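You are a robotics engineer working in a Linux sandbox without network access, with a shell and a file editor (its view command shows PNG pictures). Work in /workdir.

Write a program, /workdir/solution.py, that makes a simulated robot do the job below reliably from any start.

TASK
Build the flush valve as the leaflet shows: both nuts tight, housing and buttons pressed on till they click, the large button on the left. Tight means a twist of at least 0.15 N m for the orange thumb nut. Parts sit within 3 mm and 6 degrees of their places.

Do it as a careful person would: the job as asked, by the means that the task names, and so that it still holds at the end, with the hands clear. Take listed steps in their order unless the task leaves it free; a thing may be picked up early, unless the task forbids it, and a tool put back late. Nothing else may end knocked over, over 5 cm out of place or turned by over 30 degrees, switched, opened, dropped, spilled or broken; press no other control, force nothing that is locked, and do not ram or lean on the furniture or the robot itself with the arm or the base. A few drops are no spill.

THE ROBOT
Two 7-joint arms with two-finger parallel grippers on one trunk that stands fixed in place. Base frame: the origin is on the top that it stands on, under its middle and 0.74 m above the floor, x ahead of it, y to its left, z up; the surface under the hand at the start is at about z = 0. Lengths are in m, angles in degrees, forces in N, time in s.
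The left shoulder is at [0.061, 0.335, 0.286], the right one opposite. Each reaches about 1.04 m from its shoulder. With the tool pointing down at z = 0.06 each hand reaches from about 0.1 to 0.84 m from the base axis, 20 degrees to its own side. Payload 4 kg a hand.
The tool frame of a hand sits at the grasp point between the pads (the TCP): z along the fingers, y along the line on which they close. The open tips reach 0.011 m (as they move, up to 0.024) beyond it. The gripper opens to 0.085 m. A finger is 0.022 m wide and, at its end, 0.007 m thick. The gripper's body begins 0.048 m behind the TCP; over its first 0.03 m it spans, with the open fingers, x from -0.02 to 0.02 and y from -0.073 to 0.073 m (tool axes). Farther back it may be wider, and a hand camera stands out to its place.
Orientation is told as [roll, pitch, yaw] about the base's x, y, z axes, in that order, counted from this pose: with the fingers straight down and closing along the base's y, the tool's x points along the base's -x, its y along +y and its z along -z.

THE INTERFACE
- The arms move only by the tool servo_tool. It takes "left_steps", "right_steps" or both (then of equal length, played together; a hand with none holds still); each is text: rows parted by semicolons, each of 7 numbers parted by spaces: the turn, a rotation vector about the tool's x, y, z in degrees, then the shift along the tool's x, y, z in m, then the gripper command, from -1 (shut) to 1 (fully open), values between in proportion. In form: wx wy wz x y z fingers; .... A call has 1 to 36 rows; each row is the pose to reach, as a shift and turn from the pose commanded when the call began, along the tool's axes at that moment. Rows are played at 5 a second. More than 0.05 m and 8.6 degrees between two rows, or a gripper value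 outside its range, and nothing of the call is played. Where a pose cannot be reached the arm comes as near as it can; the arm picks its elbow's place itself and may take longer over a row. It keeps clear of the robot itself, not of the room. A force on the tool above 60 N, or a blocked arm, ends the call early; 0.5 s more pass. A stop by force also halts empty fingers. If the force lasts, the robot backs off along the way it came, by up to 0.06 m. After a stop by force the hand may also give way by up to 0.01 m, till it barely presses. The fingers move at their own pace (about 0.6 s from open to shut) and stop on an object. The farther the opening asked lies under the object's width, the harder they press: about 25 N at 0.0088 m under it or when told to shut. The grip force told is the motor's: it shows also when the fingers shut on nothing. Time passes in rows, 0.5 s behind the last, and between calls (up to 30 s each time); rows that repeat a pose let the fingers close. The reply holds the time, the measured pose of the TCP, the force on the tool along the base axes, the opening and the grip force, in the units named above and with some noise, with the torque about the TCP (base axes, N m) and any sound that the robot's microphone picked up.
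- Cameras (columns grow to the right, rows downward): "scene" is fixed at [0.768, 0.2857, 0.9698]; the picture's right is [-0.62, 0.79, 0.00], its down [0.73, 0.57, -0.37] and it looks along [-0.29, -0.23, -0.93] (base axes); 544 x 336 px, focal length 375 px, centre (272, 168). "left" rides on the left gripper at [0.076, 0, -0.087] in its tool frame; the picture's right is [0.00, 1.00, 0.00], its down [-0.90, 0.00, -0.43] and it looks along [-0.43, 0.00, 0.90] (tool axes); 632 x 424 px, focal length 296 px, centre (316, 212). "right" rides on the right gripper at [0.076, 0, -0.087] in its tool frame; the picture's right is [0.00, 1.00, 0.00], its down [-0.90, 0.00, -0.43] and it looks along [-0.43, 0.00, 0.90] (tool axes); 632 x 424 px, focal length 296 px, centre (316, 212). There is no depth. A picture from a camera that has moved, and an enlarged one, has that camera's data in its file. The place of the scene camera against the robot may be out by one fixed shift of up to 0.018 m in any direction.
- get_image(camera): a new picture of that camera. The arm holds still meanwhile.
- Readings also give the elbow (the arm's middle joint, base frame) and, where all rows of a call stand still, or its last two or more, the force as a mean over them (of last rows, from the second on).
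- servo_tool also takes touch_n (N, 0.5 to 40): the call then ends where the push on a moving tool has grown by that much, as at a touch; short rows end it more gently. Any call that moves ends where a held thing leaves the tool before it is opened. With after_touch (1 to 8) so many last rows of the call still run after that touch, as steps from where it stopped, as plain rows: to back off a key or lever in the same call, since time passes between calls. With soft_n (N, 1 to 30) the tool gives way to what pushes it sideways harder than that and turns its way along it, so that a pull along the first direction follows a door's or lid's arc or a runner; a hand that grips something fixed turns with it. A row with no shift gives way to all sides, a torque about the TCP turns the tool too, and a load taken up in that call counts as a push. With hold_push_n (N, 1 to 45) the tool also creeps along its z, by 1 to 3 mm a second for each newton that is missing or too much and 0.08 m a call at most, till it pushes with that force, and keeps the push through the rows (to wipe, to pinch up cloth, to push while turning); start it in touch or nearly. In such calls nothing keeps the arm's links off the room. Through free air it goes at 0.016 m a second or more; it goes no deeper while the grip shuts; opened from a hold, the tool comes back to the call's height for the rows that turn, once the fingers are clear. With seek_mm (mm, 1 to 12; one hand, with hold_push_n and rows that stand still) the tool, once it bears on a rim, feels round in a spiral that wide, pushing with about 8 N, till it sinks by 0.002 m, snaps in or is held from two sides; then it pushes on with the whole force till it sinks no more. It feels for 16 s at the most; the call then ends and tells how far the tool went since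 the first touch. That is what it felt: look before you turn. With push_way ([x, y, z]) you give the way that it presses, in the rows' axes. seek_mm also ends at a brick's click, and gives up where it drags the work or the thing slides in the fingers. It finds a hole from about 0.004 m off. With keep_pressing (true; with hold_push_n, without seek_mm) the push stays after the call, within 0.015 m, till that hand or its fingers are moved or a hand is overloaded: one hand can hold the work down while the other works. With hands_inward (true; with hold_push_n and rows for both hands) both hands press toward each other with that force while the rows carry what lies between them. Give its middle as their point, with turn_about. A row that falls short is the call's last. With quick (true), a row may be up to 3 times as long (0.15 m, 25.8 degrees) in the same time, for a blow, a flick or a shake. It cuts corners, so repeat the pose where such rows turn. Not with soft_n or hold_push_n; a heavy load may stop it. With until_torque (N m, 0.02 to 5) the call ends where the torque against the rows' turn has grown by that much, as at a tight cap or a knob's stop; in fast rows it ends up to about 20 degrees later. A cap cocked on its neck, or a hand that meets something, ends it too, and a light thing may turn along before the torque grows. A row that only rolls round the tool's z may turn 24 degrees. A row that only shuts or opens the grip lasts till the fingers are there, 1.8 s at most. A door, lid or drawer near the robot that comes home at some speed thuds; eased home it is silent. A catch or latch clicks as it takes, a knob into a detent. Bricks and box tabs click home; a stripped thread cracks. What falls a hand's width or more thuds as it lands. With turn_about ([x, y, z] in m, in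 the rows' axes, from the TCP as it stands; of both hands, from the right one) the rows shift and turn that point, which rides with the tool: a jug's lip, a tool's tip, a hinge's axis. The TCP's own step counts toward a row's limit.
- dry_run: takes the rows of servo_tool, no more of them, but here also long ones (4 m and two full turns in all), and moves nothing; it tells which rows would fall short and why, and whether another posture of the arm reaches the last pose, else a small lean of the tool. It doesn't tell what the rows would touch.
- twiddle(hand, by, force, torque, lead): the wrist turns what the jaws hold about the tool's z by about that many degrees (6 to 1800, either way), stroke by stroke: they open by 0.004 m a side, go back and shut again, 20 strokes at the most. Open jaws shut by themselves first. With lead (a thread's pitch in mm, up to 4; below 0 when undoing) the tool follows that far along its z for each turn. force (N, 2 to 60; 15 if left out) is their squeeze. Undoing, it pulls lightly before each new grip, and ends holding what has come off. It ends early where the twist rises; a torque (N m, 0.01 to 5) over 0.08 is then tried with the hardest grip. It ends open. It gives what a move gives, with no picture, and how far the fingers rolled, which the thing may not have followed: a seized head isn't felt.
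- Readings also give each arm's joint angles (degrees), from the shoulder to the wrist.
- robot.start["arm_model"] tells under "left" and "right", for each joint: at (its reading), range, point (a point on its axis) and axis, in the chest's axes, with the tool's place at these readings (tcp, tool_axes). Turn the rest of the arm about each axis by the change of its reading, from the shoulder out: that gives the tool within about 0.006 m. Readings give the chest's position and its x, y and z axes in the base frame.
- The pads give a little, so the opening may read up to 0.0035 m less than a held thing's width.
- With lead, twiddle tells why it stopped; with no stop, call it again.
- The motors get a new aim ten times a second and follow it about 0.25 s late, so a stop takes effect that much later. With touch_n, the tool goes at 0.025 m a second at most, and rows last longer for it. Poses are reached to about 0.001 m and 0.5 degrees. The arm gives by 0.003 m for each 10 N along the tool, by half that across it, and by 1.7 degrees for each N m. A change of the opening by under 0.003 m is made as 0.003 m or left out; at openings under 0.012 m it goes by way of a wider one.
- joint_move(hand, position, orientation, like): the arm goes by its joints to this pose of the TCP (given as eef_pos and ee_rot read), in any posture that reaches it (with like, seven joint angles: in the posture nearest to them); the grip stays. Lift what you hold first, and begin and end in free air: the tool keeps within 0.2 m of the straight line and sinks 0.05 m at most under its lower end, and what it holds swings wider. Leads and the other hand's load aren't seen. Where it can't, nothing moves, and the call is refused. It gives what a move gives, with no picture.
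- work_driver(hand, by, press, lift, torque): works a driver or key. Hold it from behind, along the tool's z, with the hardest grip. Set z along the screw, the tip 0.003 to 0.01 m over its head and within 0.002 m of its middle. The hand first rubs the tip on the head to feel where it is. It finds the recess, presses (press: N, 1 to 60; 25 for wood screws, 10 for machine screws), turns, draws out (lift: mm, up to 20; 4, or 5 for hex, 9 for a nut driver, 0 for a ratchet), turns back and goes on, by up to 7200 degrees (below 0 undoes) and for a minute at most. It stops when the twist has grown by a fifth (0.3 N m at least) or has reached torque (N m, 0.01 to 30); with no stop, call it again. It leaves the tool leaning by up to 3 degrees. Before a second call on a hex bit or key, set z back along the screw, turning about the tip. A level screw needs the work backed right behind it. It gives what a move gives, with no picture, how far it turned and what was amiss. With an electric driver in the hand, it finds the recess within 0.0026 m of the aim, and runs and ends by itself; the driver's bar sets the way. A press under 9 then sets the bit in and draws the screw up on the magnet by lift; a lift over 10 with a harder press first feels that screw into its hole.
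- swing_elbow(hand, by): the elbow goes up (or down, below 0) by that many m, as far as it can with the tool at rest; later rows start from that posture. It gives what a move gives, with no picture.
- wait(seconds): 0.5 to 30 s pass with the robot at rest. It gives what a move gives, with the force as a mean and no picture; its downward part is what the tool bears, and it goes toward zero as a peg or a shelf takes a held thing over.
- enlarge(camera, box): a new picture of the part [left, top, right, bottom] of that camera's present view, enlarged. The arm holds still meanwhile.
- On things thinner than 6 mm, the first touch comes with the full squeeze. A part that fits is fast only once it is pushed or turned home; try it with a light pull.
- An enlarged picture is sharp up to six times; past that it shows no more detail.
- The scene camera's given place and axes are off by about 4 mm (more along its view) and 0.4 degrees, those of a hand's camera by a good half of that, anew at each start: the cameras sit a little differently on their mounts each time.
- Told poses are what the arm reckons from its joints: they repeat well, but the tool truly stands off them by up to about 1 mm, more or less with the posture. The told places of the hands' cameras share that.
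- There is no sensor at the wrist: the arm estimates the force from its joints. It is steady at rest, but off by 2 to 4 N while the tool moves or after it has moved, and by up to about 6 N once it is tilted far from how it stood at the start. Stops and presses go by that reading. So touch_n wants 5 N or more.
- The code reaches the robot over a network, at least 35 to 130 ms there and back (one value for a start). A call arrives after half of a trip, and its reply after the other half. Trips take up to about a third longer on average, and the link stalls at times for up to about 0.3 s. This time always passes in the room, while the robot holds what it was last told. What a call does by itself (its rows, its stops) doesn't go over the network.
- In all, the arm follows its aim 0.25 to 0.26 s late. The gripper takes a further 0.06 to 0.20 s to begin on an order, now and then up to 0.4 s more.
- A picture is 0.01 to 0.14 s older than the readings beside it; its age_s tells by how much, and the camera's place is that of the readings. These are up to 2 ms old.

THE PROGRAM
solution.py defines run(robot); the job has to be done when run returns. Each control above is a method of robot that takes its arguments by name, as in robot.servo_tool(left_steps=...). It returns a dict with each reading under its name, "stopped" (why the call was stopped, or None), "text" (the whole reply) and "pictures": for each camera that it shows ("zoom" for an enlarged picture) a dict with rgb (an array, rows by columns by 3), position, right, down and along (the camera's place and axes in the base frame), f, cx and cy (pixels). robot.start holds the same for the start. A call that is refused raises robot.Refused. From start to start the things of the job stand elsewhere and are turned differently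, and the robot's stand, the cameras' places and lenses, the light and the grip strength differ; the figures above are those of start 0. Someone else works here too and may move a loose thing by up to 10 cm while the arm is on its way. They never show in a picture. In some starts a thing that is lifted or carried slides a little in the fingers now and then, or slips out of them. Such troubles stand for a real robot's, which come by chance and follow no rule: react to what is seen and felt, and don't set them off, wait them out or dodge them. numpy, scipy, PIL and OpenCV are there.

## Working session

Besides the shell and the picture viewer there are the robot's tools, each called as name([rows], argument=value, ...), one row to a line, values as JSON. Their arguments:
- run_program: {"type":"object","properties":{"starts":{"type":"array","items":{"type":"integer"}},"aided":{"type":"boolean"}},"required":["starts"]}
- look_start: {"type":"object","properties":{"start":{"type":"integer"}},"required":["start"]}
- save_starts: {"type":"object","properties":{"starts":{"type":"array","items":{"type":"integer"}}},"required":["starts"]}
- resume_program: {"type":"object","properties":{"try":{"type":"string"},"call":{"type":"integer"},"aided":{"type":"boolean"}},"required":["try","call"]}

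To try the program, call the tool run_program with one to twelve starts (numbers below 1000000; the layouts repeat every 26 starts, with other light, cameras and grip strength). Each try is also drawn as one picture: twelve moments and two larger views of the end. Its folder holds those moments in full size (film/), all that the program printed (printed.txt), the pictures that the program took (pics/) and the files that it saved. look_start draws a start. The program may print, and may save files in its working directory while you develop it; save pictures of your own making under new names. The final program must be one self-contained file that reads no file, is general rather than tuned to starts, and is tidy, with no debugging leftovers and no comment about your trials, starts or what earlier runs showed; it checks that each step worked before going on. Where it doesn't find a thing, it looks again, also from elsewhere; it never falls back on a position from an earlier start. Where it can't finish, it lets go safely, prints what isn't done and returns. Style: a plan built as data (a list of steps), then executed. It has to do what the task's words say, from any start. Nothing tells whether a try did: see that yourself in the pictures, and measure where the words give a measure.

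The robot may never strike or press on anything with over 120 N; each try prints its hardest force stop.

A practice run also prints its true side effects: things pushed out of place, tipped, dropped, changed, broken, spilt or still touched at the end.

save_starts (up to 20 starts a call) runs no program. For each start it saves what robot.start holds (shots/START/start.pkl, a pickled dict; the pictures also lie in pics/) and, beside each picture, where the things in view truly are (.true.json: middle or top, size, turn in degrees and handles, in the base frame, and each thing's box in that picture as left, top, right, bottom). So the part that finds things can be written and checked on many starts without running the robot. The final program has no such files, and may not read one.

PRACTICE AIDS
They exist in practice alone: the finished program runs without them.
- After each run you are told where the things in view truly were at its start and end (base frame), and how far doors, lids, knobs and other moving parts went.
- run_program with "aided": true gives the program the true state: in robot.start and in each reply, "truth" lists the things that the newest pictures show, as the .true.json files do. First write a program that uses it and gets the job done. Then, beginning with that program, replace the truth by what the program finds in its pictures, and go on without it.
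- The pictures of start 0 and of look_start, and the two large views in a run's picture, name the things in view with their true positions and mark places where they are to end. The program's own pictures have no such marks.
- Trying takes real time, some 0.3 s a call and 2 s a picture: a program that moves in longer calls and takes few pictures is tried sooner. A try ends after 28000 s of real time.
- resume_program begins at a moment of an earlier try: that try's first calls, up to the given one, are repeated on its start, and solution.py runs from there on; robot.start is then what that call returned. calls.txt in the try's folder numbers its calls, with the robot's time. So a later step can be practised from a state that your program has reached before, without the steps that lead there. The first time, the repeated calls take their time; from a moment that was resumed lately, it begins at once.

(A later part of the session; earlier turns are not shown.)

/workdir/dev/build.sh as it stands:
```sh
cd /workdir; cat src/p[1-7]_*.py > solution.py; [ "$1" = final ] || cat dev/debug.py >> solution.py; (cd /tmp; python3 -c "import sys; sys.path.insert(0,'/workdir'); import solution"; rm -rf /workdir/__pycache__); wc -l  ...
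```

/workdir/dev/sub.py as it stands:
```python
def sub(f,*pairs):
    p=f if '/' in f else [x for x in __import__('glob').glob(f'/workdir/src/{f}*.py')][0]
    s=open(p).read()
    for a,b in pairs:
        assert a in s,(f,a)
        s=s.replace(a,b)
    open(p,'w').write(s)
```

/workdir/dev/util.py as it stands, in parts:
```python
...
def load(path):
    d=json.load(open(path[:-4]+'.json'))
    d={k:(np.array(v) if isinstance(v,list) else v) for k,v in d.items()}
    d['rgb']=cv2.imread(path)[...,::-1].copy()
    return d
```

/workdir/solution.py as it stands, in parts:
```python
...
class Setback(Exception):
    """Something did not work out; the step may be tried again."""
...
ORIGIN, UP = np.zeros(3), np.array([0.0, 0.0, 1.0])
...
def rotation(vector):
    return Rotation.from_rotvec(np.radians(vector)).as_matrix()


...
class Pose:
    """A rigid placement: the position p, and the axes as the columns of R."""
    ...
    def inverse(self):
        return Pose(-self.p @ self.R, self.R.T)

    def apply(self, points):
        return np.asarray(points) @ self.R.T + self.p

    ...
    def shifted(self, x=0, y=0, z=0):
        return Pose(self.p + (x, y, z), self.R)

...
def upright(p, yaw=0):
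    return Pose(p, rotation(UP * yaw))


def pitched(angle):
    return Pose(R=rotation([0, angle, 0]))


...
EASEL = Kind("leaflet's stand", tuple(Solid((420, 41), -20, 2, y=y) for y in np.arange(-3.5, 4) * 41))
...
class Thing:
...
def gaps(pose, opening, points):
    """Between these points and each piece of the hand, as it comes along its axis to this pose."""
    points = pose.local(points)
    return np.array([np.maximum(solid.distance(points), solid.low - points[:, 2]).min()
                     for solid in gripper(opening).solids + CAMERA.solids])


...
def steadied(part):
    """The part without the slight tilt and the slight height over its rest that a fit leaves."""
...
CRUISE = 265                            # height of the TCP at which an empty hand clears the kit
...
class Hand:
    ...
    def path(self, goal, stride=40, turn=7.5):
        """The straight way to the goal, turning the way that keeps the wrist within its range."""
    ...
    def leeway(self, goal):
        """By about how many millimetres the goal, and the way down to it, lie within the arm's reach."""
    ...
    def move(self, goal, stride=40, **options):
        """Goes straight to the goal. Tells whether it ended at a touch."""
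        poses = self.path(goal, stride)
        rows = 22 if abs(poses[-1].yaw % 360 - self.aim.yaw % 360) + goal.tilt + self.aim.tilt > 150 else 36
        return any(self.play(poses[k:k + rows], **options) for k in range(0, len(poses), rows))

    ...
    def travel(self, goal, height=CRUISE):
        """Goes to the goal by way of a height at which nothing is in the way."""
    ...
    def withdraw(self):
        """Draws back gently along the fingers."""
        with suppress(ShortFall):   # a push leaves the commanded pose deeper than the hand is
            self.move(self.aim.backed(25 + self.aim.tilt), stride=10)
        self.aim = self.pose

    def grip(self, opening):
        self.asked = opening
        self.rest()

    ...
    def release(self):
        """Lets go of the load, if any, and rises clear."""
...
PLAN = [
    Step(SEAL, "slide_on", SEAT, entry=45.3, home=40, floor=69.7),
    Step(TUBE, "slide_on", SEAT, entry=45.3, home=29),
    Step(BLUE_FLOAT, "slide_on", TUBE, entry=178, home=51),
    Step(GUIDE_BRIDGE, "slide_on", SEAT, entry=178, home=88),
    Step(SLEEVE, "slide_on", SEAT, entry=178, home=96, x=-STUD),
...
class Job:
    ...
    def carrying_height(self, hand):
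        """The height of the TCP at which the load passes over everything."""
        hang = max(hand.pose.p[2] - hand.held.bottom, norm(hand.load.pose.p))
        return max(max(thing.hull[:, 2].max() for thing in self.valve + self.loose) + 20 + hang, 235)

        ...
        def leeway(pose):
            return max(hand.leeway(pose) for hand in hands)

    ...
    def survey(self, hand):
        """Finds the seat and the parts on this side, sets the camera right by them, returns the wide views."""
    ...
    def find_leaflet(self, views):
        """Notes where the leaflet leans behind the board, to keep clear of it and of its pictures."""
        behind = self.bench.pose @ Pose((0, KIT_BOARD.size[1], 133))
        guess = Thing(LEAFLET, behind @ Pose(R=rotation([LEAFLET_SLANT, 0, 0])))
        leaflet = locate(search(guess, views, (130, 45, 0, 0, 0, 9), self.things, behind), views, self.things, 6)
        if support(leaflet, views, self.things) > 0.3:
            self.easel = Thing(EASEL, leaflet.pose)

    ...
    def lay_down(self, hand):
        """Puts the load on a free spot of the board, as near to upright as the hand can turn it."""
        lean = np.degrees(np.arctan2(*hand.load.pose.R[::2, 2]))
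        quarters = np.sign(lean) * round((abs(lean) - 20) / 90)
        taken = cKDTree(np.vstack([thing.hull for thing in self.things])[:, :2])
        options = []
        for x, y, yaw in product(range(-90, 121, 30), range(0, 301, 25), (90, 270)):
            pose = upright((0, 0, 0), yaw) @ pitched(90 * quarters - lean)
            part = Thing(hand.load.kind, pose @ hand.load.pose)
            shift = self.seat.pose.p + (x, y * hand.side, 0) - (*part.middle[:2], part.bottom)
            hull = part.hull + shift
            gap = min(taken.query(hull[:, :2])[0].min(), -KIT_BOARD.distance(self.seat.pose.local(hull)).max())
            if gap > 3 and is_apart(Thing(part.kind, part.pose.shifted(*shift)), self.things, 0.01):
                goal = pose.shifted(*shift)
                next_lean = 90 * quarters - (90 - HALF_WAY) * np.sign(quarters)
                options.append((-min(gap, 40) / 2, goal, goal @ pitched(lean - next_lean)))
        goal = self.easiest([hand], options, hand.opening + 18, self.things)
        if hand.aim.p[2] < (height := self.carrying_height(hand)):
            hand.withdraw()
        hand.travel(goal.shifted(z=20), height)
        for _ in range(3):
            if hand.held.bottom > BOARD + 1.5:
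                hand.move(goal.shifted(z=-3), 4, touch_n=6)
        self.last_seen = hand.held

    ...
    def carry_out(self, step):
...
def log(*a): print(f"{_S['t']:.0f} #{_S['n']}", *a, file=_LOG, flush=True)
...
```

```bash
cd /workdir && python3 - <<'E'
import sys; sys.path.insert(0,'/workdir/dev')
from sub import sub
sub('p7',('''        if hand.aim.p[2] < (height := self.carrying_height(hand)):
            hand.withdraw()
''','''        if hand.aim.p[2] < (height := self.carrying_height(hand)):
            hand.move(hand.aim.shifted(z=25), 10)
'''))
E
cat > dev/awkward.py <<'E'


# ---- practice harness: leaves parts at awkward spots to exercise the search
_rng = np.random.default_rng()
class _Done(Exception): pass
def _lu(j, h, step):
    if not _S['drop']:
        j.lay_down(h); h.release(); j.loose.append(steadied(j.last_seen)); raise _Done
    _S['drop'] = False; s = j.seat.pose.p; height = j.carrying_height(h); pts = Thing(EASEL, j.easel.pose).hull
    for _ in range(200):
        zone = _rng.choice(['foot', 'wing', 'end', 'front'], p=[.5, .25, .15, .1])
        if zone == 'foot': p = j.easel.pose.apply((h.side * _rng.uniform(-40, 200), -164, 0)) + (step.kind.radius + _rng.uniform(3, 12), 0, 0)
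        if zone == 'wing': p = np.array([_rng.uniform(200, 300), s[1] + h.side * _rng.uniform(260, 370), 0])
        if zone == 'end': p = np.array([_rng.uniform(420, 600), s[1] + h.side * _rng.uniform(360, 520), 0])
        if zone == 'front': p = np.array([_rng.uniform(615, 630), s[1] + h.side * _rng.uniform(0, 350), 0])
        g = Pose((*p[:2], 28 + step.kind.radius / 2), rotation(UP * _rng.uniform(120, 240))) @ pitched(_rng.choice([0, 50])) @ h.load.pose.inverse()
        if h.leeway(g) > 0 and gaps(g, h.opening + 14, pts).min() > 5: break
    h.travel(g, height); h.load = None; h.grip(h.opening + 14); log('DROP', step.kind.name, zone, p)
    h.release(); h.travel(upright((390, s[1] + h.side * 170, CRUISE), 180))
    raise Setback('dropped for practice')
Job.line_up = _lu
def _run(robot):
    j = Job(robot); j.find_leaflet(j.survey(j.left) + j.survey(j.right))
    for k in _rng.permutation([4, 6, 8, 10, 11, 12])[:5]:
        _S['drop'] = True
        try: j.carry_out(PLAN[k])
        except _Done: print('recovered', PLAN[k].kind.name)
        except (Defeat, *j.setbacks) as e: print('FAILED', e)
E
sh dev/build.sh && cat dev/awkward.py >> solution.py && python3 -m py_compile solution.py; rm -rf __pycache__
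```

```text
1578 solution.py
```

run_program(starts=[122,123,124,125], aided=true)

```text
start 122: the program crashed; ended at 106 s after 60 calls; force stops 0; side effects: fv small is still touched; picture: runs/040_start122/film.png
truly, at the start (base frame, m): red valve seal middle [0.545, -0.18, 0.022], turned 90.0 degrees; grey overflow tube middle [0.375, -0.18, 0.085], turned 90.0 degrees; large blue float middle [0.46, -0.18, 0.025], turned 90.0 degrees; small green float middle [0.55, 0.105, 0.022], turned 90.0 degrees; yellow guide bridge middle [0.505, -0.297, 0.022], turned 180.0 degrees; black top bridge middle [0.505, 0.24, 0.03], turned 180.0 degrees; white spacer sleeve middle [0.375, -0.26, 0.04], turned 90.0 degrees; white spacer sleeve middle [0.375, -0.325, 0.04], turned 90.0 degrees; orange thumb nut middle [0.475, 0.1, 0.018], turned 90.0 degrees; orange thumb nut middle [0.475, 0.162, 0.018], turned 90.0 degrees; white button housing middle [0.38, 0.115, 0.024], turned 90.0 degrees; large chrome button middle [0.375, 0.193, 0.021], turned 90.0 degrees; small chrome button middle [0.375, 0.251, 0.021], turned 90.0 degrees; valve seat middle [0.46, -0.035, 0.099], turned 90.0 degrees; flush valve kit board middle [0.46, -0.035, 0.012], turned 90.0 degrees; orange towel middle [0.258, 0.419, 0.023], its own corners [[0.282, 0.464, 0.003], [0.149, 0.535, 0.011], [0.145, 0.469, 0.025], [0.395, 0.408, 0.003]], 26% lying open
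truly, at the end (base frame, m): red valve seal middle [0.545, -0.18, 0.022], turned 90.0 degrees; grey overflow tube middle [0.375, -0.18, 0.085], turned 90.0 degrees; large blue float middle [0.46, -0.18, 0.025], turned 90.0 degrees; small green float middle [0.55, 0.105, 0.022], turned 90.0 degrees; yellow guide bridge middle [0.505, -0.297, 0.022], turned 180.0 degrees; black top bridge middle [0.505, 0.24, 0.03], turned 180.0 degrees; white spacer sleeve middle [0.375, -0.26, 0.04], turned 90.0 degrees; white spacer sleeve middle [0.375, -0.325, 0.04], turned 90.0 degrees; orange thumb nut middle [0.475, 0.1, 0.018], turned 90.0 degrees; orange thumb nut middle [0.475, 0.162, 0.018], turned 90.0 degrees; white button housing middle [0.38, 0.115, 0.024], turned 90.0 degrees; large chrome button middle [0.375, 0.193, 0.021], turned 90.0 degrees; small chrome button middle [0.375, 0.251, 0.021], turned 90.0 degrees; orange towel middle [0.258, 0.419, 0.023], its own corners [[0.282, 0.464, 0.003], [0.149, 0.535, 0.011], [0.145, 0.469, 0.025], [0.395, 0.408, 0.003]], 26% lying open; valve seat middle [0.46, -0.035, 0.099], turned 90.0 degrees; flush valve kit board middle [0.46, -0.035, 0.012], turned 90.0 degrees
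Traceback (most recent call last):
  File "solution.py", line 1578, in run
    _run(_Robot(robot))
    ~~~~^^^^^^^^^^^^^^^
  File "solution.py", line 1604, in _run
    try: j.carry_out(PLAN[k])
         ~~~~~~~~~~~^^^^^^^^^
  File "solution.py", line 1485, in carry_out
    part = self.fit(part, step)
  File "solution.py", line 1542, in f
    try: r = g(*a, **k)
             ~^^^^^^^^^
  File "solution.py", line 1451, in fit
    if not self.is_on_host(hand.held, step):
           ~~~~~~~~~~~~~~~^^^^^^^^^^^^^^^^^
  File "solution.py", line 1467, in is_on_host
    return self.off_axis(part, step) < 4 and part.pose.tilt < 6 and part.bottom < BOARD + step.entry - 2
           ~~~~~~~~~~~~~^^^^^^^^^^^^
  File "solution.py", line 1091, in off_axis
    return norm((part.pose.p - self.place(step, 0).p)[:2])
                               ~~~~~~~~~~^^^^^^^^^
  File "solution.py", line 1085, in place
    host = self.host(step).pose
           ~~~~~~~~~^^^^^^
  File "solution.py", line 1081, in host
    return next(thing for thing in self.valve if thing.kind is step.host)
StopIteration

start 123: the program crashed; ended at 104 s after 60 calls; force stops 0; side effects: fv large is still touched; picture: runs/040_start123/film.png
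truly, at the start (base frame, m): red valve seal middle [0.545, -0.08, 0.022], turned 90.0 degrees; grey overflow tube middle [0.375, -0.08, 0.085], turned 90.0 degrees; large blue float middle [0.46, -0.08, 0.025], turned 90.0 degrees; small green float middle [0.55, 0.205, 0.022], turned 90.0 degrees; yellow guide bridge middle [0.505, -0.197, 0.022], turned 180.0 degrees; black top bridge middle [0.505, 0.34, 0.03], turned -180.0 degrees; white spacer sleeve middle [0.375, -0.16, 0.04], turned 90.0 degrees; white spacer sleeve middle [0.375, -0.225, 0.04], turned 90.0 degrees; orange thumb nut middle [0.475, 0.2, 0.018], turned 90.0 degrees; orange thumb nut middle [0.475, 0.262, 0.018], turned 90.0 degrees; white button housing middle [0.38, 0.215, 0.024], turned 90.0 degrees; large chrome button middle [0.375, 0.293, 0.021], turned 90.0 degrees; small chrome button middle [0.375, 0.351, 0.021], turned 90.0 degrees; valve leaflet middle [0.172, -0.007, 0.133], turned 93.0 degrees; valve seat middle [0.46, 0.065, 0.099], turned 90.0 degrees; flush valve kit board middle [0.46, 0.065, 0.012], turned 90.0 degrees
truly, at the end (base frame, m): red valve seal middle [0.545, -0.08, 0.022], turned 90.0 degrees; grey overflow tube middle [0.375, -0.08, 0.085], turned 90.0 degrees; large blue float middle [0.46, -0.08, 0.025], turned 90.0 degrees; small green float middle [0.55, 0.205, 0.022], turned 90.0 degrees; yellow guide bridge middle [0.505, -0.197, 0.022], turned -180.0 degrees; black top bridge middle [0.505, 0.34, 0.03], turned -180.0 degrees; white spacer sleeve middle [0.375, -0.16, 0.04], turned 90.0 degrees; white spacer sleeve middle [0.375, -0.225, 0.04], turned 90.0 degrees; orange thumb nut middle [0.475, 0.2, 0.018], turned 90.0 degrees; orange thumb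 nut middle [0.475, 0.262, 0.018], turned 90.0 degrees; white button housing middle [0.38, 0.215, 0.024], turned 90.0 degrees; large chrome button middle [0.375, 0.293, 0.021], turned 90.0 degrees; small chrome button middle [0.375, 0.351, 0.021], turned 90.0 degrees; valve seat middle [0.46, 0.065, 0.099], turned 90.0 degrees; flush valve kit board middle [0.46, 0.065, 0.012], turned 90.0 degrees; orange towel middle [0.258, 0.52, 0.023], its own corners [[0.282, 0.564, 0.003], [0.149, 0.635, 0.011], [0.145, 0.569, 0.025], [0.395, 0.508, 0.003]], 26% lying open
Traceback (most recent call last):
  File "solution.py", line 1578, in run
    _run(_Robot(robot))
    ~~~~^^^^^^^^^^^^^^^
  File "solution.py", line 1604, in _run
    try: j.carry_out(PLAN[k])
         ~~~~~~~~~~~^^^^^^^^^
  File "solution.py", line 1485, in carry_out
    part = self.fit(part, step)
  File "solution.py", line 1542, in f
    try: r = g(*a, **k)
             ~^^^^^^^^^
  File "solution.py", line 1451, in fit
    if not self.is_on_host(hand.held, step):
           ~~~~~~~~~~~~~~~^^^^^^^^^^^^^^^^^
  File "solution.py", line 1467, in is_on_host
    return self.off_axis(part, step) < 4 and part.pose.tilt < 6 and part.bottom < BOARD + step.entry - 2
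           ~~~~~~~~~~~~~^^^^^^^^^^^^
  File "solution.py", line 1091, in off_axis
    return norm((part.pose.p - self.place(step, 0).p)[:2])
                               ~~~~~~~~~~^^^^^^^^^
  File "solution.py", line 1085, in place
    host = self.host(step).pose
           ~~~~~~~~~^^^^^^
  File "solution.py", line 1081, in host
    return next(thing for thing in self.valve if thing.kind is step.host)
StopIteration

start 124: the program crashed; ended at 105 s after 60 calls; force stops 0; side effects: fv small is still touched; picture: runs/040_start124/film.png
truly, at the start (base frame, m): red valve seal middle [0.545, -0.18, 0.022], turned 90.0 degrees; grey overflow tube middle [0.375, -0.18, 0.085], turned 90.0 degrees; large blue float middle [0.46, -0.18, 0.025], turned 90.0 degrees; small green float middle [0.55, 0.105, 0.022], turned 90.0 degrees; yellow guide bridge middle [0.505, -0.297, 0.022], turned 180.0 degrees; black top bridge middle [0.505, 0.24, 0.03], turned 180.0 degrees; white spacer sleeve middle [0.375, -0.26, 0.04], turned 90.0 degrees; white spacer sleeve middle [0.375, -0.325, 0.04], turned 90.0 degrees; orange thumb nut middle [0.475, 0.1, 0.018], turned 90.0 degrees; orange thumb nut middle [0.475, 0.162, 0.018], turned 90.0 degrees; white button housing middle [0.38, 0.115, 0.024], turned 90.0 degrees; large chrome button middle [0.375, 0.193, 0.021], turned 90.0 degrees; small chrome button middle [0.375, 0.251, 0.021], turned 90.0 degrees; valve seat middle [0.46, -0.035, 0.099], turned 90.0 degrees; valve leaflet middle [0.2, -0.026, 0.133], turned 92.0 degrees; flush valve kit board middle [0.46, -0.035, 0.012], turned 90.0 degrees
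truly, at the end (base frame, m): red valve seal middle [0.545, -0.18, 0.022], turned 90.0 degrees; grey overflow tube middle [0.375, -0.18, 0.085], turned 90.0 degrees; large blue float middle [0.46, -0.18, 0.025], turned 90.0 degrees; small green float middle [0.55, 0.105, 0.022], turned 90.0 degrees; yellow guide bridge middle [0.505, -0.297, 0.022], turned 180.0 degrees; black top bridge middle [0.505, 0.24, 0.03], turned 180.0 degrees; white spacer sleeve middle [0.375, -0.26, 0.04], turned 90.0 degrees; white spacer sleeve middle [0.375, -0.325, 0.04], turned 90.0 degrees; orange thumb nut middle [0.475, 0.1, 0.018], turned 90.0 degrees; orange thumb nut middle [0.475, 0.162, 0.018], turned 90.0 degrees; white button housing middle [0.38, 0.115, 0.024], turned 90.0 degrees; large chrome button middle [0.375, 0.193, 0.021], turned 90.0 degrees; small chrome button middle [0.375, 0.251, 0.021], turned 90.0 degrees; orange towel middle [0.258, 0.419, 0.023], its own corners [[0.282, 0.464, 0.003], [0.149, 0.535, 0.011], [0.145, 0.469, 0.025], [0.395, 0.408, 0.003]], 26% lying open; valve seat middle [0.46, -0.035, 0.099], turned 90.0 degrees; flush valve kit board middle [0.46, -0.035, 0.012], turned 90.0 degrees
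Traceback (most recent call last):
  File "solution.py", line 1578, in run
    _run(_Robot(robot))
    ~~~~^^^^^^^^^^^^^^^
  File "solution.py", line 1604, in _run
    try: j.carry_out(PLAN[k])
         ~~~~~~~~~~~^^^^^^^^^
  File "solution.py", line 1485, in carry_out
    part = self.fit(part, step)
  File "solution.py", line 1542, in f
    try: r = g(*a, **k)
             ~^^^^^^^^^
  File "solution.py", line 1451, in fit
    if not self.is_on_host(hand.held, step):
           ~~~~~~~~~~~~~~~^^^^^^^^^^^^^^^^^
  File "solution.py", line 1467, in is_on_host
    return self.off_axis(part, step) < 4 and part.pose.tilt < 6 and part.bottom < BOARD + step.entry - 2
           ~~~~~~~~~~~~~^^^^^^^^^^^^
  File "solution.py", line 1091, in off_axis
    return norm((part.pose.p - self.place(step, 0).p)[:2])
                               ~~~~~~~~~~^^^^^^^^^
  File "solution.py", line 1085, in place
    host = self.host(step).pose
           ~~~~~~~~~^^^^^^
  File "solution.py", line 1081, in host
    return next(thing for thing in self.valve if thing.kind is step.host)
StopIteration

start 125: the program crashed; ended at 210 s after 132 calls; force stops 0; side effects: fv large is still touched; picture: runs/040_start125/film.png
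truly, at the start (base frame, m): red valve seal middle [0.545, -0.18, 0.022], turned 90.0 degrees; grey overflow tube middle [0.375, -0.18, 0.085], turned 90.0 degrees; large blue float middle [0.46, -0.18, 0.025], turned 90.0 degrees; small green float middle [0.55, 0.105, 0.022], turned 90.0 degrees; yellow guide bridge middle [0.505, -0.297, 0.022], turned 180.0 degrees; black top bridge middle [0.505, 0.24, 0.03], turned -180.0 degrees; white spacer sleeve middle [0.375, -0.26, 0.04], turned 90.0 degrees; white spacer sleeve middle [0.375, -0.325, 0.04], turned 90.0 degrees; orange thumb nut middle [0.475, 0.1, 0.018], turned 90.0 degrees; orange thumb nut middle [0.475, 0.162, 0.018], turned 90.0 degrees; white button housing middle [0.38, 0.115, 0.024], turned 90.0 degrees; large chrome button middle [0.375, 0.193, 0.021], turned 90.0 degrees; small chrome button middle [0.375, 0.251, 0.021], turned 90.0 degrees; valve seat middle [0.46, -0.035, 0.099], turned 90.0 degrees; flush valve kit board middle [0.46, -0.035, 0.012], turned 90.0 degrees; valve leaflet middle [0.18, 0.001, 0.133], turned 92.0 degrees
truly, at the end (base frame, m): red valve seal middle [0.545, -0.18, 0.022], turned 90.0 degrees; grey overflow tube middle [0.375, -0.18, 0.085], turned 90.0 degrees; large blue float middle [0.46, -0.18, 0.025], turned 90.0 degrees; small green float middle [0.55, 0.105, 0.022], turned 90.0 degrees; yellow guide bridge middle [0.505, -0.297, 0.022], turned 180.0 degrees; black top bridge middle [0.505, 0.24, 0.03], turned 180.0 degrees; white spacer sleeve middle [0.55, 0.162, 0.04], turned 158.0 degrees; white spacer sleeve middle [0.375, -0.325, 0.04], turned 90.0 degrees; orange thumb nut middle [0.475, 0.1, 0.018], turned 90.0 degrees; orange thumb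 nut middle [0.475, 0.162, 0.018], turned 90.0 degrees; white button housing middle [0.38, 0.115, 0.024], turned 90.0 degrees; large chrome button middle [0.375, 0.193, 0.021], turned 90.0 degrees; small chrome button middle [0.375, 0.251, 0.021], turned 90.0 degrees; valve seat middle [0.46, -0.035, 0.099], turned 90.0 degrees; flush valve kit board middle [0.46, -0.035, 0.012], turned 90.0 degrees; orange towel middle [0.258, 0.42, 0.023], its own corners [[0.282, 0.464, 0.003], [0.149, 0.535, 0.011], [0.145, 0.469, 0.025], [0.395, 0.408, 0.003]], 26% lying open
Trying again: dropped for practice.
recovered spacer sleeve
Traceback (most recent call last):
  File "solution.py", line 1578, in run
    _run(_Robot(robot))
    ~~~~^^^^^^^^^^^^^^^
  File "solution.py", line 1604, in _run
    try: j.carry_out(PLAN[k])
         ~~~~~~~~~~~^^^^^^^^^
  File "solution.py", line 1485, in carry_out
    part = self.fit(part, step)
  File "solution.py", line 1542, in f
    try: r = g(*a, **k)
             ~^^^^^^^^^
  File "solution.py", line 1451, in fit
    if not self.is_on_host(hand.held, step):
           ~~~~~~~~~~~~~~~^^^^^^^^^^^^^^^^^
  File "solution.py", line 1467, in is_on_host
    return self.off_axis(part, step) < 4 and part.pose.tilt < 6 and part.bottom < BOARD + step.entry - 2
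           ~~~~~~~~~~~~~^^^^^^^^^^^^
  File "solution.py", line 1091, in off_axis
    return norm((part.pose.p - self.place(step, 0).p)[:2])
                               ~~~~~~~~~~^^^^^^^^^
  File "solution.py", line 1085, in place
    host = self.host(step).pose
           ~~~~~~~~~^^^^^^
  File "solution.py", line 1081, in host
    return next(thing for thing in self.valve if thing.kind is step.host)
StopIteration
```

```bash
cd /workdir && cat >> dev/awkward.py <<'E'
Job.host = lambda j, step: j.seat
E
sh dev/build.sh && cat dev/awkward.py >> solution.py && python3 -m py_compile solution.py; rm -rf __pycache__; tail -32 solution.py | cut -c1-150; grep "DROP\|HUNTED\|chose" runs/040_start125/log.txt | cut -c1-160
```

```text
1578 solution.py
_run = run
def run(robot):
    _run(_Robot(robot))


# ---- practice harness: leaves parts at awkward spots to exercise the search
_rng = np.random.default_rng()
class _Done(Exception): pass
def _lu(j, h, step):
    if not _S['drop']:
        j.lay_down(h); h.release(); j.loose.append(steadied(j.last_seen)); raise _Done
    _S['drop'] = False; s = j.seat.pose.p; height = j.carrying_height(h); pts = Thing(EASEL, j.easel.pose).hull
    for _ in range(200):
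        zone = _rng.choice(['foot', 'wing', 'end', 'front'], p=[.5, .25, .15, .1])
        if zone == 'foot': p = j.easel.pose.apply((h.side * _rng.uniform(-40, 200), -164, 0)) + (step.kind.radius + _rng.uniform(3, 12), 0, 0)
        if zone == 'wing': p = np.array([_rng.uniform(200, 300), s[1] + h.side * _rng.uniform(260, 370), 0])
        if zone == 'end': p = np.array([_rng.uniform(420, 600), s[1] + h.side * _rng.uniform(360, 520), 0])
        if zone == 'front': p = np.array([_rng.uniform(615, 630), s[1] + h.side * _rng.uniform(0, 350), 0])
        g = Pose((*p[:2], 28 + step.kind.radius / 2), rotation(UP * _rng.uniform(120, 240))) @ pitched(_rng.choice([0, 50])) @ h.load.pose.inverse()
        if h.leeway(g) > 0 and gaps(g, h.opening + 14, pts).min() > 5: break
    h.travel(g, height); h.load = None; h.grip(h.opening + 14); log('DROP', step.kind.name, zone, p)
    h.release(); h.travel(upright((390, s[1] + h.side * 170, CRUISE), 180))
    raise Setback('dropped for practice')
Job.line_up = _lu
def _run(robot):
    j = Job(robot); j.find_leaflet(j.survey(j.left) + j.survey(j.right))
    for k in _rng.permutation([4, 6, 8, 10, 11, 12])[:5]:
        _S['drop'] = True
        try: j.carry_out(PLAN[k])
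        except _Done: print('recovered', PLAN[k].kind.name)
        except (Defeat, *j.setbacks) as e: print('FAILED', e)
Job.host = lambda j, step: j.seat
83 #47   chose [ 374.1 -260.6   70.5] room -18/74 yaw 135 tilt 0 lean 0 gap 17.1
111 #66 DROP spacer sleeve foot [ 292.8 -182.3    0.3]
151 #96 HUNTED spacer sleeve at [ 292.9 -182.8   -0.1] tilt 0.5 err [-1.4 -0.7 -0.1] truetilt 0
151 #96   chose [ 292.6 -182.7   60.5] room 78/28 yaw 210 tilt 0 lean 0 gap 11.6
195 #120   chose [375.5 192.9  44.3] room 90/35 yaw 180 tilt 0 lean 0 gap 15.0
```

run_program(starts=[122,123,124,125], aided=true)

```text
start 122: the program ran to its end; ended at 1454 s after 833 calls; force stops 0; side effects: none; picture: runs/041_start122/film.png
truly, at the start (base frame, m): red valve seal middle [0.545, -0.18, 0.022], turned 90.0 degrees; grey overflow tube middle [0.375, -0.18, 0.085], turned 90.0 degrees; large blue float middle [0.46, -0.18, 0.025], turned 90.0 degrees; small green float middle [0.55, 0.105, 0.022], turned 90.0 degrees; yellow guide bridge middle [0.505, -0.297, 0.022], turned 180.0 degrees; black top bridge middle [0.505, 0.24, 0.03], turned 180.0 degrees; white spacer sleeve middle [0.375, -0.26, 0.04], turned 90.0 degrees; white spacer sleeve middle [0.375, -0.325, 0.04], turned 90.0 degrees; orange thumb nut middle [0.475, 0.1, 0.018], turned 90.0 degrees; orange thumb nut middle [0.475, 0.162, 0.018], turned 90.0 degrees; white button housing middle [0.38, 0.115, 0.024], turned 90.0 degrees; large chrome button middle [0.375, 0.193, 0.021], turned 90.0 degrees; small chrome button middle [0.375, 0.251, 0.021], turned 90.0 degrees; valve seat middle [0.46, -0.035, 0.099], turned 90.0 degrees; flush valve kit board middle [0.46, -0.035, 0.012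], turned 90.0 degrees; orange towel middle [0.258, 0.419, 0.023], its own corners [[0.282, 0.464, 0.003], [0.149, 0.535, 0.011], [0.145, 0.469, 0.025], [0.395, 0.408, 0.003]], 26% lying open
truly, at the end (base frame, m): red valve seal middle [0.545, -0.18, 0.022], turned 90.0 degrees; grey overflow tube middle [0.375, -0.18, 0.085], turned 90.0 degrees; large blue float middle [0.46, -0.18, 0.025], turned 90.0 degrees; small green float middle [0.489, -0.236, 0.022], turned 3.0 degrees; yellow guide bridge middle [0.505, -0.297, 0.022], turned 180.0 degrees; black top bridge middle [0.505, 0.24, 0.03], turned -180.0 degrees; white spacer sleeve middle [0.369, 0.194, 0.04], turned 0.0 degrees; white spacer sleeve middle [0.375, -0.325, 0.04], turned 90.0 degrees; orange thumb nut middle [0.565, 0.515, 0.008], turned 34.0 degrees; orange thumb nut middle [0.475, 0.162, 0.018], turned 90.0 degrees; white button housing middle [0.391, 0.165, 0.036], turned -73.0 degrees; large chrome button middle [0.489, -0.236, 0.021], turned -124.0 degrees; small chrome button middle [0.375, 0.251, 0.021], turned 90.0 degrees; valve seat middle [0.46, -0.035, 0.099], turned 90.0 degrees; flush valve kit board middle [0.46, -0.035, 0.012], turned 90.0 degrees; orange towel middle [0.258, 0.419, 0.023], its own corners [[0.282, 0.464, 0.003], [0.149, 0.535, 0.011], [0.145, 0.469, 0.025], [0.395, 0.408, 0.003]], 26% lying open
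Trying again: the part slipped out of the fingers.
recovered button housing
Trying again: dropped for practice.
Trying again: the thumb nut has to be stood up first.
Trying again: the thumb nut has to be stood up first.
Trying again: the thumb nut has to be stood up first.
Trying again: the part slipped out of the fingers.
Trying again: the fingers did not close on the thumb nut.
Trying again: the fingers did not close on the thumb nut.
Trying again: the part slipped out of the fingers.
Trying again: the fingers did not close on the thumb nut.
Trying again: the part slipped out of the fingers.
Trying again: the fingers did not close on the thumb nut.
Trying again: the part slipped out of the fingers.
Trying again: the fingers did not close on the thumb nut.
Trying again: the part slipped out of the fingers.
FAILED the thumb nut could not be fitted
Trying again: dropped for practice.
Trying again: the fingers met something at the large button.
Trying again: the fingers did not close on the large button.
Trying again: the part slipped out of the fingers.
Trying again: the large button is not where it was.
Trying again: the fingers met something at the large button.
Trying again: the fingers met something at the large button.
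Trying again: the large button is not where it was.
Trying again: the large button is not where it was.
Trying again: the large button is not where it was.
Trying again: the fingers did not close on the large button.
Trying again: the fingers met something at the large button.
Trying again: the fingers did not close on the large button.
recovered large button
Trying again: dropped for practice.
recovered spacer sleeve
Trying again: dropped for practice.
Trying again: the small float has to be stood up first.
recovered small float

start 123: the program ran to its end; ended at 1699 s after 771 calls; force stops 1, the hardest at 60 N; side effects: none; picture: runs/041_start123/film.png
truly, at the start (base frame, m): red valve seal middle [0.545, -0.08, 0.022], turned 90.0 degrees; grey overflow tube middle [0.375, -0.08, 0.085], turned 90.0 degrees; large blue float middle [0.46, -0.08, 0.025], turned 90.0 degrees; small green float middle [0.55, 0.205, 0.022], turned 90.0 degrees; yellow guide bridge middle [0.505, -0.197, 0.022], turned 180.0 degrees; black top bridge middle [0.505, 0.34, 0.03], turned -180.0 degrees; white spacer sleeve middle [0.375, -0.16, 0.04], turned 90.0 degrees; white spacer sleeve middle [0.375, -0.225, 0.04], turned 90.0 degrees; orange thumb nut middle [0.475, 0.2, 0.018], turned 90.0 degrees; orange thumb nut middle [0.475, 0.262, 0.018], turned 90.0 degrees; white button housing middle [0.38, 0.215, 0.024], turned 90.0 degrees; large chrome button middle [0.375, 0.293, 0.021], turned 90.0 degrees; small chrome button middle [0.375, 0.351, 0.021], turned 90.0 degrees; valve leaflet middle [0.172, -0.007, 0.133], turned 93.0 degrees; valve seat middle [0.46, 0.065, 0.099], turned 90.0 degrees; flush valve kit board middle [0.46,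 0.065, 0.012], turned 90.0 degrees
truly, at the end (base frame, m): red valve seal middle [0.545, -0.08, 0.022], turned 90.0 degrees; grey overflow tube middle [0.375, -0.08, 0.085], turned 90.0 degrees; large blue float middle [0.46, -0.08, 0.025], turned 90.0 degrees; small green float middle [0.37, 0.314, 0.022], turned 56.0 degrees; yellow guide bridge middle [0.505, -0.197, 0.022], turned 180.0 degrees; black top bridge middle [0.505, 0.34, 0.03], turned 180.0 degrees; white spacer sleeve middle [0.43, -0.133, 0.04], turned -22.0 degrees; white spacer sleeve middle [0.375, -0.225, 0.04], turned 90.0 degrees; orange thumb nut middle [0.475, 0.2, 0.018], turned 90.0 degrees; orange thumb nut middle [0.475, 0.262, 0.018], turned 90.0 degrees; white button housing middle [0.406, 0.217, 0.024], turned -98.0 degrees; large chrome button middle [0.447, 0.422, 0.011], turned 9.0 degrees; small chrome button middle [0.49, -0.135, 0.021], turned 176.0 degrees; valve seat middle [0.46, 0.065, 0.099], turned 90.0 degrees; flush valve kit board middle [0.46, 0.065, 0.012], turned 90.0 degrees; valve leaflet middle [0.167, -0.006, 0.133], turned 92.0 degrees
Trying again: dropped for practice.
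recovered small button
Trying again: dropped for practice.
recovered button housing
Trying again: dropped for practice.
Trying again: the fingers met something at the large button.
Trying again: the left arm did not get where it was sent: stopped in row 1 (left hand): the force on the tool passed its limit at 60 N (the readings are from after the stop); the commanded pose is now the measured one.
Trying again: the fingers met something at the large button.
Trying again: the fingers met something at the large button.
Trying again: the fingers met something at the large button.
Trying again: the fingers met something at the large button.
Trying again: the fingers did not close on the large button.
Trying again: the fingers met something at the large button.
Trying again: the fingers met something at the large button.
Trying again: the fingers did not close on the large button.
Trying again: the part slipped out of the fingers.
Trying again: the fingers met something at the large button.
Trying again: the fingers did not close on the large button.
FAILED the part slipped out of the fingers
Trying again: dropped for practice.
recovered small float
Trying again: dropped for practice.
recovered spacer sleeve

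start 124: the program ran to its end; ended at 1539 s after 801 calls; force stops 0; side effects: none; picture: runs/041_start124/film.png
truly, at the start (base frame, m): red valve seal middle [0.545, -0.18, 0.022], turned 90.0 degrees; grey overflow tube middle [0.375, -0.18, 0.085], turned 90.0 degrees; large blue float middle [0.46, -0.18, 0.025], turned 90.0 degrees; small green float middle [0.55, 0.105, 0.022], turned 90.0 degrees; yellow guide bridge middle [0.505, -0.297, 0.022], turned 180.0 degrees; black top bridge middle [0.505, 0.24, 0.03], turned 180.0 degrees; white spacer sleeve middle [0.375, -0.26, 0.04], turned 90.0 degrees; white spacer sleeve middle [0.375, -0.325, 0.04], turned 90.0 degrees; orange thumb nut middle [0.475, 0.1, 0.018], turned 90.0 degrees; orange thumb nut middle [0.475, 0.162, 0.018], turned 90.0 degrees; white button housing middle [0.38, 0.115, 0.024], turned 90.0 degrees; large chrome button middle [0.375, 0.193, 0.021], turned 90.0 degrees; small chrome button middle [0.375, 0.251, 0.021], turned 90.0 degrees; valve seat middle [0.46, -0.035, 0.099], turned 90.0 degrees; valve leaflet middle [0.2, -0.026, 0.133], turned 92.0 degrees; flush valve kit board middle [0.46, -0.035, 0.012], turned 90.0 degrees
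truly, at the end (base frame, m): red valve seal middle [0.545, -0.18, 0.022], turned 90.0 degrees; grey overflow tube middle [0.375, -0.18, 0.085], turned 90.0 degrees; large blue float middle [0.46, -0.18, 0.025], turned 90.0 degrees; small green float middle [0.55, 0.166, 0.022], turned -110.0 degrees; yellow guide bridge middle [0.505, -0.297, 0.022], turned 180.0 degrees; black top bridge middle [0.505, 0.24, 0.03], turned 180.0 degrees; white spacer sleeve middle [0.489, -0.234, 0.04], turned -23.0 degrees; white spacer sleeve middle [0.375, -0.325, 0.04], turned 90.0 degrees; orange thumb nut middle [0.58, -0.085, 0.018], turned 135.0 degrees; orange thumb nut middle [0.475, 0.162, 0.018], turned 90.0 degrees; white button housing middle [0.371, -0.085, 0.024], turned -90.0 degrees; large chrome button middle [0.375, 0.193, 0.021], turned 90.0 degrees; small chrome button middle [0.58, -0.034, 0.021], turned -11.0 degrees; valve seat middle [0.46, -0.035, 0.099], turned 90.0 degrees; valve leaflet middle [0.178, -0.028, 0.133], turned 92.0 degrees; flush valve kit board middle [0.46, -0.035, 0.012], turned 90.0 degrees
Trying again: dropped for practice.
Trying again: the spacer sleeve has to be stood up first.
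recovered spacer sleeve
Trying again: the small float is not where it was.
Trying again: dropped for practice.
recovered small float
Trying again: dropped for practice.
recovered small button
Trying again: dropped for practice.
Trying again: the fingers did not close on the thumb nut.
Trying again: the thumb nut has to be stood up first.
Trying again: the thumb nut is not where it was.
Trying again: the thumb nut has to be stood up first.
recovered thumb nut
Trying again: dropped for practice.
Trying again: the button housing has to be stood up first.
recovered button housing

start 125: the program ran to its end; ended at 1556 s after 768 calls; force stops 0; side effects: none; picture: runs/041_start125/film.png
truly, at the start (base frame, m): red valve seal middle [0.545, -0.18, 0.022], turned 90.0 degrees; grey overflow tube middle [0.375, -0.18, 0.085], turned 90.0 degrees; large blue float middle [0.46, -0.18, 0.025], turned 90.0 degrees; small green float middle [0.55, 0.105, 0.022], turned 90.0 degrees; yellow guide bridge middle [0.505, -0.297, 0.022], turned 180.0 degrees; black top bridge middle [0.505, 0.24, 0.03], turned -180.0 degrees; white spacer sleeve middle [0.375, -0.26, 0.04], turned 90.0 degrees; white spacer sleeve middle [0.375, -0.325, 0.04], turned 90.0 degrees; orange thumb nut middle [0.475, 0.1, 0.018], turned 90.0 degrees; orange thumb nut middle [0.475, 0.162, 0.018], turned 90.0 degrees; white button housing middle [0.38, 0.115, 0.024], turned 90.0 degrees; large chrome button middle [0.375, 0.193, 0.021], turned 90.0 degrees; small chrome button middle [0.375, 0.251, 0.021], turned 90.0 degrees; valve seat middle [0.46, -0.035, 0.099], turned 90.0 degrees; flush valve kit board middle [0.46, -0.035, 0.012], turned 90.0 degrees; valve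 leaflet middle [0.18, 0.001, 0.133], turned 92.0 degrees
truly, at the end (base frame, m): red valve seal middle [0.545, -0.18, 0.022], turned 90.0 degrees; grey overflow tube middle [0.375, -0.18, 0.085], turned 90.0 degrees; large blue float middle [0.46, -0.18, 0.025], turned 90.0 degrees; small green float middle [0.489, -0.236, 0.022], turned 149.0 degrees; yellow guide bridge middle [0.505, -0.297, 0.022], turned 180.0 degrees; black top bridge middle [0.505, 0.24, 0.03], turned 180.0 degrees; white spacer sleeve middle [0.37, -0.037, 0.04], turned 69.0 degrees; white spacer sleeve middle [0.375, -0.325, 0.04], turned 90.0 degrees; orange thumb nut middle [0.475, 0.1, 0.018], turned 90.0 degrees; orange thumb nut middle [0.475, 0.162, 0.018], turned 90.0 degrees; white button housing middle [0.38, 0.1, 0.024], turned -101.0 degrees; large chrome button middle [0.434, 0.385, 0.011], turned 41.0 degrees; small chrome button middle [0.489, -0.235, 0.021], turned -165.0 degrees; valve seat middle [0.46, -0.035, 0.099], turned 90.0 degrees; valve leaflet middle [0.18, 0.001, 0.133], turned 92.0 degrees; flush valve kit board middle [0.46, -0.035, 0.012], turned 90.0 degrees
Trying again: dropped for practice.
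recovered button housing
Trying again: dropped for practice.
recovered small button
Trying again: dropped for practice.
Trying again: the fingers did not close on the large button.
Trying again: the part slipped out of the fingers.
Trying again: the fingers met something at the large button.
Trying again: the large button is not where it was.
Trying again: the large button is not where it was.
Trying again: the fingers met something at the large button.
Trying again: the fingers met something at the large button.
Trying again: the fingers did not close on the large button.
Trying again: the fingers met something at the large button.
Trying again: the fingers met something at the large button.
Trying again: the fingers met something at the large button.
Trying again: the fingers did not close on the large button.
Trying again: the part slipped out of the fingers.
FAILED the large button could not be fitted
Trying again: dropped for practice.
recovered small float
Trying again: dropped for practice.
Trying again: the spacer sleeve has to be stood up first.
recovered spacer sleeve
```

```bash
cd /workdir; for s in 125 123; do echo == $s; awk '/DROP large button/{f=1} f&&/DROP/&&!/large button/{f=0} f' runs/041_start$s/log.txt | grep "DROP\|HUNTED\|chose\|examine\|! take\|! fit\|grip \|LAID\| 10 \[\| 8 \[" | grep -v "! take_hold" | cut -c1-175 | head -42; done
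```

```text
== 125
714 #286 DROP large button end [428.3 376.9   0. ]
719 #289   ! fit Setback('dropped for practice')
726 #298   examine large button at [400.  127.4  21.8] tilt 0.7 err [ -33.9 -257.7   21.8] truetilt 0 for [375.2 193.   21. ]
726 #298   chose [400.1 127.3  56.1] room 127/72 yaw 180 tilt 0 lean 0 gap -3.1
747 #307      servo_tool 10 [401.8 125.4  59.8] F [-1.5 -0.9  9.5]   
749 #310   ! fit Setback('the fingers did not close on the large button')
761 #322   examine large button at [400.  125.   20.2] tilt 0.4 err [ -34.  -260.    20.2] truetilt 0 for [402.5 126.6  32.8]
761 #322   chose [400.  125.   54.5] room 127/74 yaw 232 tilt 0 lean 0 gap -2.9
785 #331      servo_tool 10 [401.6 126.8  60.2] F [-0.5 -1.3  2.6] the force on the tool changed   
786 #332      servo_tool 8 [400.8 126.8  60.4] F [ 0.3 -0.9  2. ] the force on the tool changed   
786 #332   ! fit Setback('the fingers met something at the large button')
797 #343   examine large button at [406.7 119.3  15.2] tilt 22.4 err [ -30.4 -263.    14.4] truetilt 0 for [400.3 126.2  31.2]
797 #343   chose [396.9 127.9  46.9] room 21/58 yaw 189 tilt 22 lean 0 gap -2.9
823 #353      servo_tool 10 [395.9 127.2  49.9] F [-3.5  1.4  5.3]   
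823 #355   ! fit Setback('the large button is not where it was')
840 #367   examine large button at [405.6 117.2  14.1] tilt 19.9 err [ -31.4 -265.6   13.5] truetilt 0 for [402.8 120.3  25.4]
840 #367   chose [396.3 124.2  46.3] room 34/72 yaw 92 tilt 20 lean 0 gap -4.3
868 #377      servo_tool 10 [396.  131.6  49.9] F [-1.5  4.7  5.5]   
869 #379   ! fit Setback('the large button is not where it was')
886 #391   examine large button at [402.6 107.9  21.1] tilt 0.4 err [ -31.3 -277.1   21.1] truetilt 0 for [400.7 123.6  24.5]
886 #391   chose [402.7 107.9  55.4] room 125/85 yaw 270 tilt 0 lean 0 gap -0.5
909 #401      servo_tool 10 [401.8 109.6  60.4] F [-0.3 -2.6  2.7] the force on the tool changed   
910 #402      servo_tool 8 [402.  109.5  60.4] F [ 0.2 -2.9  1.9] the force on the tool changed   
910 #402   ! fit Setback('the fingers met something at the large button')
921 #413   examine large button at [408.1 101.1  14.5] tilt 22.4 err [ -28.8 -280.8   13.7] truetilt 0 for [402.  109.9  32.1]
921 #413   chose [399.  110.6  46.2] room 34/61 yaw 147 tilt 22 lean 0 gap -5.4
949 #423      servo_tool 10 [394.4 113.4  60.4] F [-4.   1.3  1.1] the force on the tool changed   
950 #424      servo_tool 8 [394.4 113.7  60.4] F [-3.7  1.6  0.3] the force on the tool changed   
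950 #424   ! fit Setback('the fingers met something at the large button')
965 #436   examine large button at [399.1 111.3  22. ] tilt 18.2 err [ -32.4 -276.    21.4] truetilt 0 for [404.  102.5  24.7]
965 #436   chose [406.8 104.   54.5] room 53/91 yaw 265 tilt 18 lean 0 gap -1.0
993 #448      servo_tool 10 [406.1 103.3  55.7] F [-1.3 -1.4  5.1]   
995 #451   ! fit Setback('the fingers did not close on the large button')
1013 #464   examine large button NONE for [395.7 111.4  32.4]
1048 #482   examine large button NONE for [384.1  81.2  25.2]
1070 #491   examine large button at [383.3 113.2  21.2] tilt 0.7 err [ -50.9 -271.7   21.2] truetilt 0 for [373.3 116.4  25.2]
1070 #491 HUNTED large button at [383.3 113.2  21.2] tilt 0.7 err [ -50.9 -271.7   21.2] truetilt 0
1070 #491   chose [383.1 113.3  55.4] room 128/91 yaw 128 tilt 0 lean 0 gap -0.8
1096 #500      servo_tool 10 [383.2 111.5  60.2] F [-1.3 -2.3  2.9] the force on the tool changed   
1097 #501      servo_tool 8 [383.4 111.4  60.2] F [-0.6 -2.3  2.4] the force on the tool changed   
1097 #501   ! fit Setback('the fingers met something at the large button')
1108 #512   examine large button NONE for [383.4 112.   32.2]
== 123
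1020 #359 DROP large button end [449.2 431.4   0. ]
1028 #362   ! fit Setback('dropped for practice')
1036 #371   examine large button at [400.9 228.5  21.3] tilt 0.2 err [ -46.1 -193.5   21.3] truetilt 0 for [375.5 292.9  21. ]
1036 #371   chose [400.9 228.5  55.5] room 100/-2 yaw 217 tilt 0 lean 0 gap -2.9
1059 #380      servo_tool 10 [401.4 228.6  60.1] F [-0.8 -0.1  2.9] the force on the tool changed   
1060 #381      servo_tool 8 [401.6 228.4  60.1] F [-1.2 -1.1  1.9] the force on the tool changed   
1060 #381   ! fit Setback('the fingers met something at the large button')
1071 #392   examine large button at [401.  227.9  23.1] tilt 0.9 err [ -45.8 -194.1   23.1] truetilt 0 for [401.5 228.9  32.3]
1071 #392   chose [401.2 227.9  57.3] room 100/-2 yaw 180 tilt 0 lean 0 gap -3.1
1094 #401      servo_tool 10 [402.7 227.6  60.1] F [-2.9  0.3  8.7]   
1096 #404   ! fit Setback('the left arm did not get where it was sent: stopped in row 1 (left hand): the force on the tool passed its limit at 60 N (the readings are from afte
1106 #415   examine large button at [401.  228.2  21.3] tilt 0.7 err [ -45.9 -193.8   21.3] truetilt 0 for [403.8 227.7  34.1]
1106 #415   chose [401.1 228.2  55.6] room 100/-2 yaw 143 tilt 0 lean 0 gap -2.8
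1127 #424      servo_tool 10 [401.8 226.1  60.2] F [-0.6  0.4  2.1] the force on the tool changed  {'stops so far': '1, the hardest at 60 N'} 
1128 #425      servo_tool 8 [402.2 226.1  60.2] F [-0.6  0.8  2.3] the force on the tool changed  {'stops so far': '1, the hardest at 60 N'} 
1128 #425   ! fit Setback('the fingers met something at the large button')
1138 #436   examine large button at [397.2 222.9  15.9] tilt 14.6 err [ -48.3 -196.8   15.5] truetilt 0 for [401.5 226.6  32.3]
1138 #436   chose [401.8 230.1  49. ] room 117/-83 yaw 186 tilt 15 lean 0 gap -3.0
1160 #445      servo_tool 10 [402.7 232.4  56.6] F [-0.8  1.4  2.6] the force on the tool changed  {'stops so far': '1, the hardest at 60 N'} 
1161 #446      servo_tool 8 [402.8 232.6  56.5] F [-1.8  0.4  1.5] the force on the tool changed  {'stops so far': '1, the hardest at 60 N'} 
1161 #446   ! fit Setback('the fingers met something at the large button')
1172 #457   examine large button at [406.3 226.3  16.3] tilt 14.1 err [ -43.3 -194.9   15.9] truetilt 0 for [397.5 226.8  26.5]
1172 #457   chose [398.3 228.7  49.5] room 20/16 yaw 96 tilt 14 lean 0 gap -3.6
1191 #466      servo_tool 10 [397.5 230.   55.9] F [-1.6 -0.3  0.5] the force on the tool changed  {'stops so far': '1, the hardest at 60 N'} 
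1192 #467      servo_tool 8 [398.7 230.5  55.1] F [-0.7  1.3  4.1] the force on the tool changed  {'stops so far': '1, the hardest at 60 N'} 
1192 #467   ! fit Setback('the fingers met something at the large button')
1204 #478   examine large button at [406.2 227.6  16. ] tilt 12.2 err [ -38.5 -194.    15.8] truetilt 0 for [403.6 226.6  26.9]
1204 #478   chose [413.3 228.9  49.5] room 92/-54 yaw 123 tilt 12 lean 0 gap -0.9
1221 #487      servo_tool 10 [418.5 230.3  64.2] F [-0.7  1.1  3.7] the force on the tool changed  {'stops so far': '1, the hardest at 60 N'} 
1222 #488      servo_tool 8 [419.1 231.2  63.5] F [-0.3  0.6  2.3] the force on the tool changed  {'stops so far': '1, the hardest at 60 N'} 
1222 #488   ! fit Setback('the fingers met something at the large button')
1233 #499   examine large button at [412.  227.9  22.9] tilt 0.5 err [ -35.1 -194.    22.9] truetilt 0 for [408.7 228.   26.8]
1233 #499   chose [411.9 228.   57.2] room 110/-7 yaw 300 tilt 0 lean 0 gap -2.3
1254 #508      servo_tool 10 [410.5 230.   60.4] F [-2.3  1.   9.1]  {'stops so far': '1, the hardest at 60 N'} 
1257 #511   ! fit Setback('the fingers did not close on the large button')
1269 #522   examine large button at [409.3 230.9  21. ] tilt 12.8 err [ -36.1 -192.9   20.7] truetilt 0 for [409.8 231.4  33.9]
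1269 #522   chose [414.2 225.1  54.4] room 92/15 yaw 235 tilt 13 lean 0 gap -1.5
1290 #531      servo_tool 10 [416.6 221.7  65.1] F [-2.1 -0.7  4.6] the force on the tool changed  {'stops so far': '1, the hardest at 60 N'} 
1292 #532      servo_tool 8 [416.1 221.6  65. ] F [-0.8  1.4  4.3] the force on the tool changed  {'stops so far': '1, the hardest at 60 N'} 
1292 #532   ! fit Setback('the fingers met something at the large button')
1302 #543   examine large button at [404.6 228.4  15. ] tilt 16.5 err [ -39.3 -193.6   14.5] truetilt 0 for [411.9 229.2  31.7]
1302 #543   chose [414.3 228.3  47.8] room 74/-57 yaw 73 tilt 16 lean 0 gap -1.8
```

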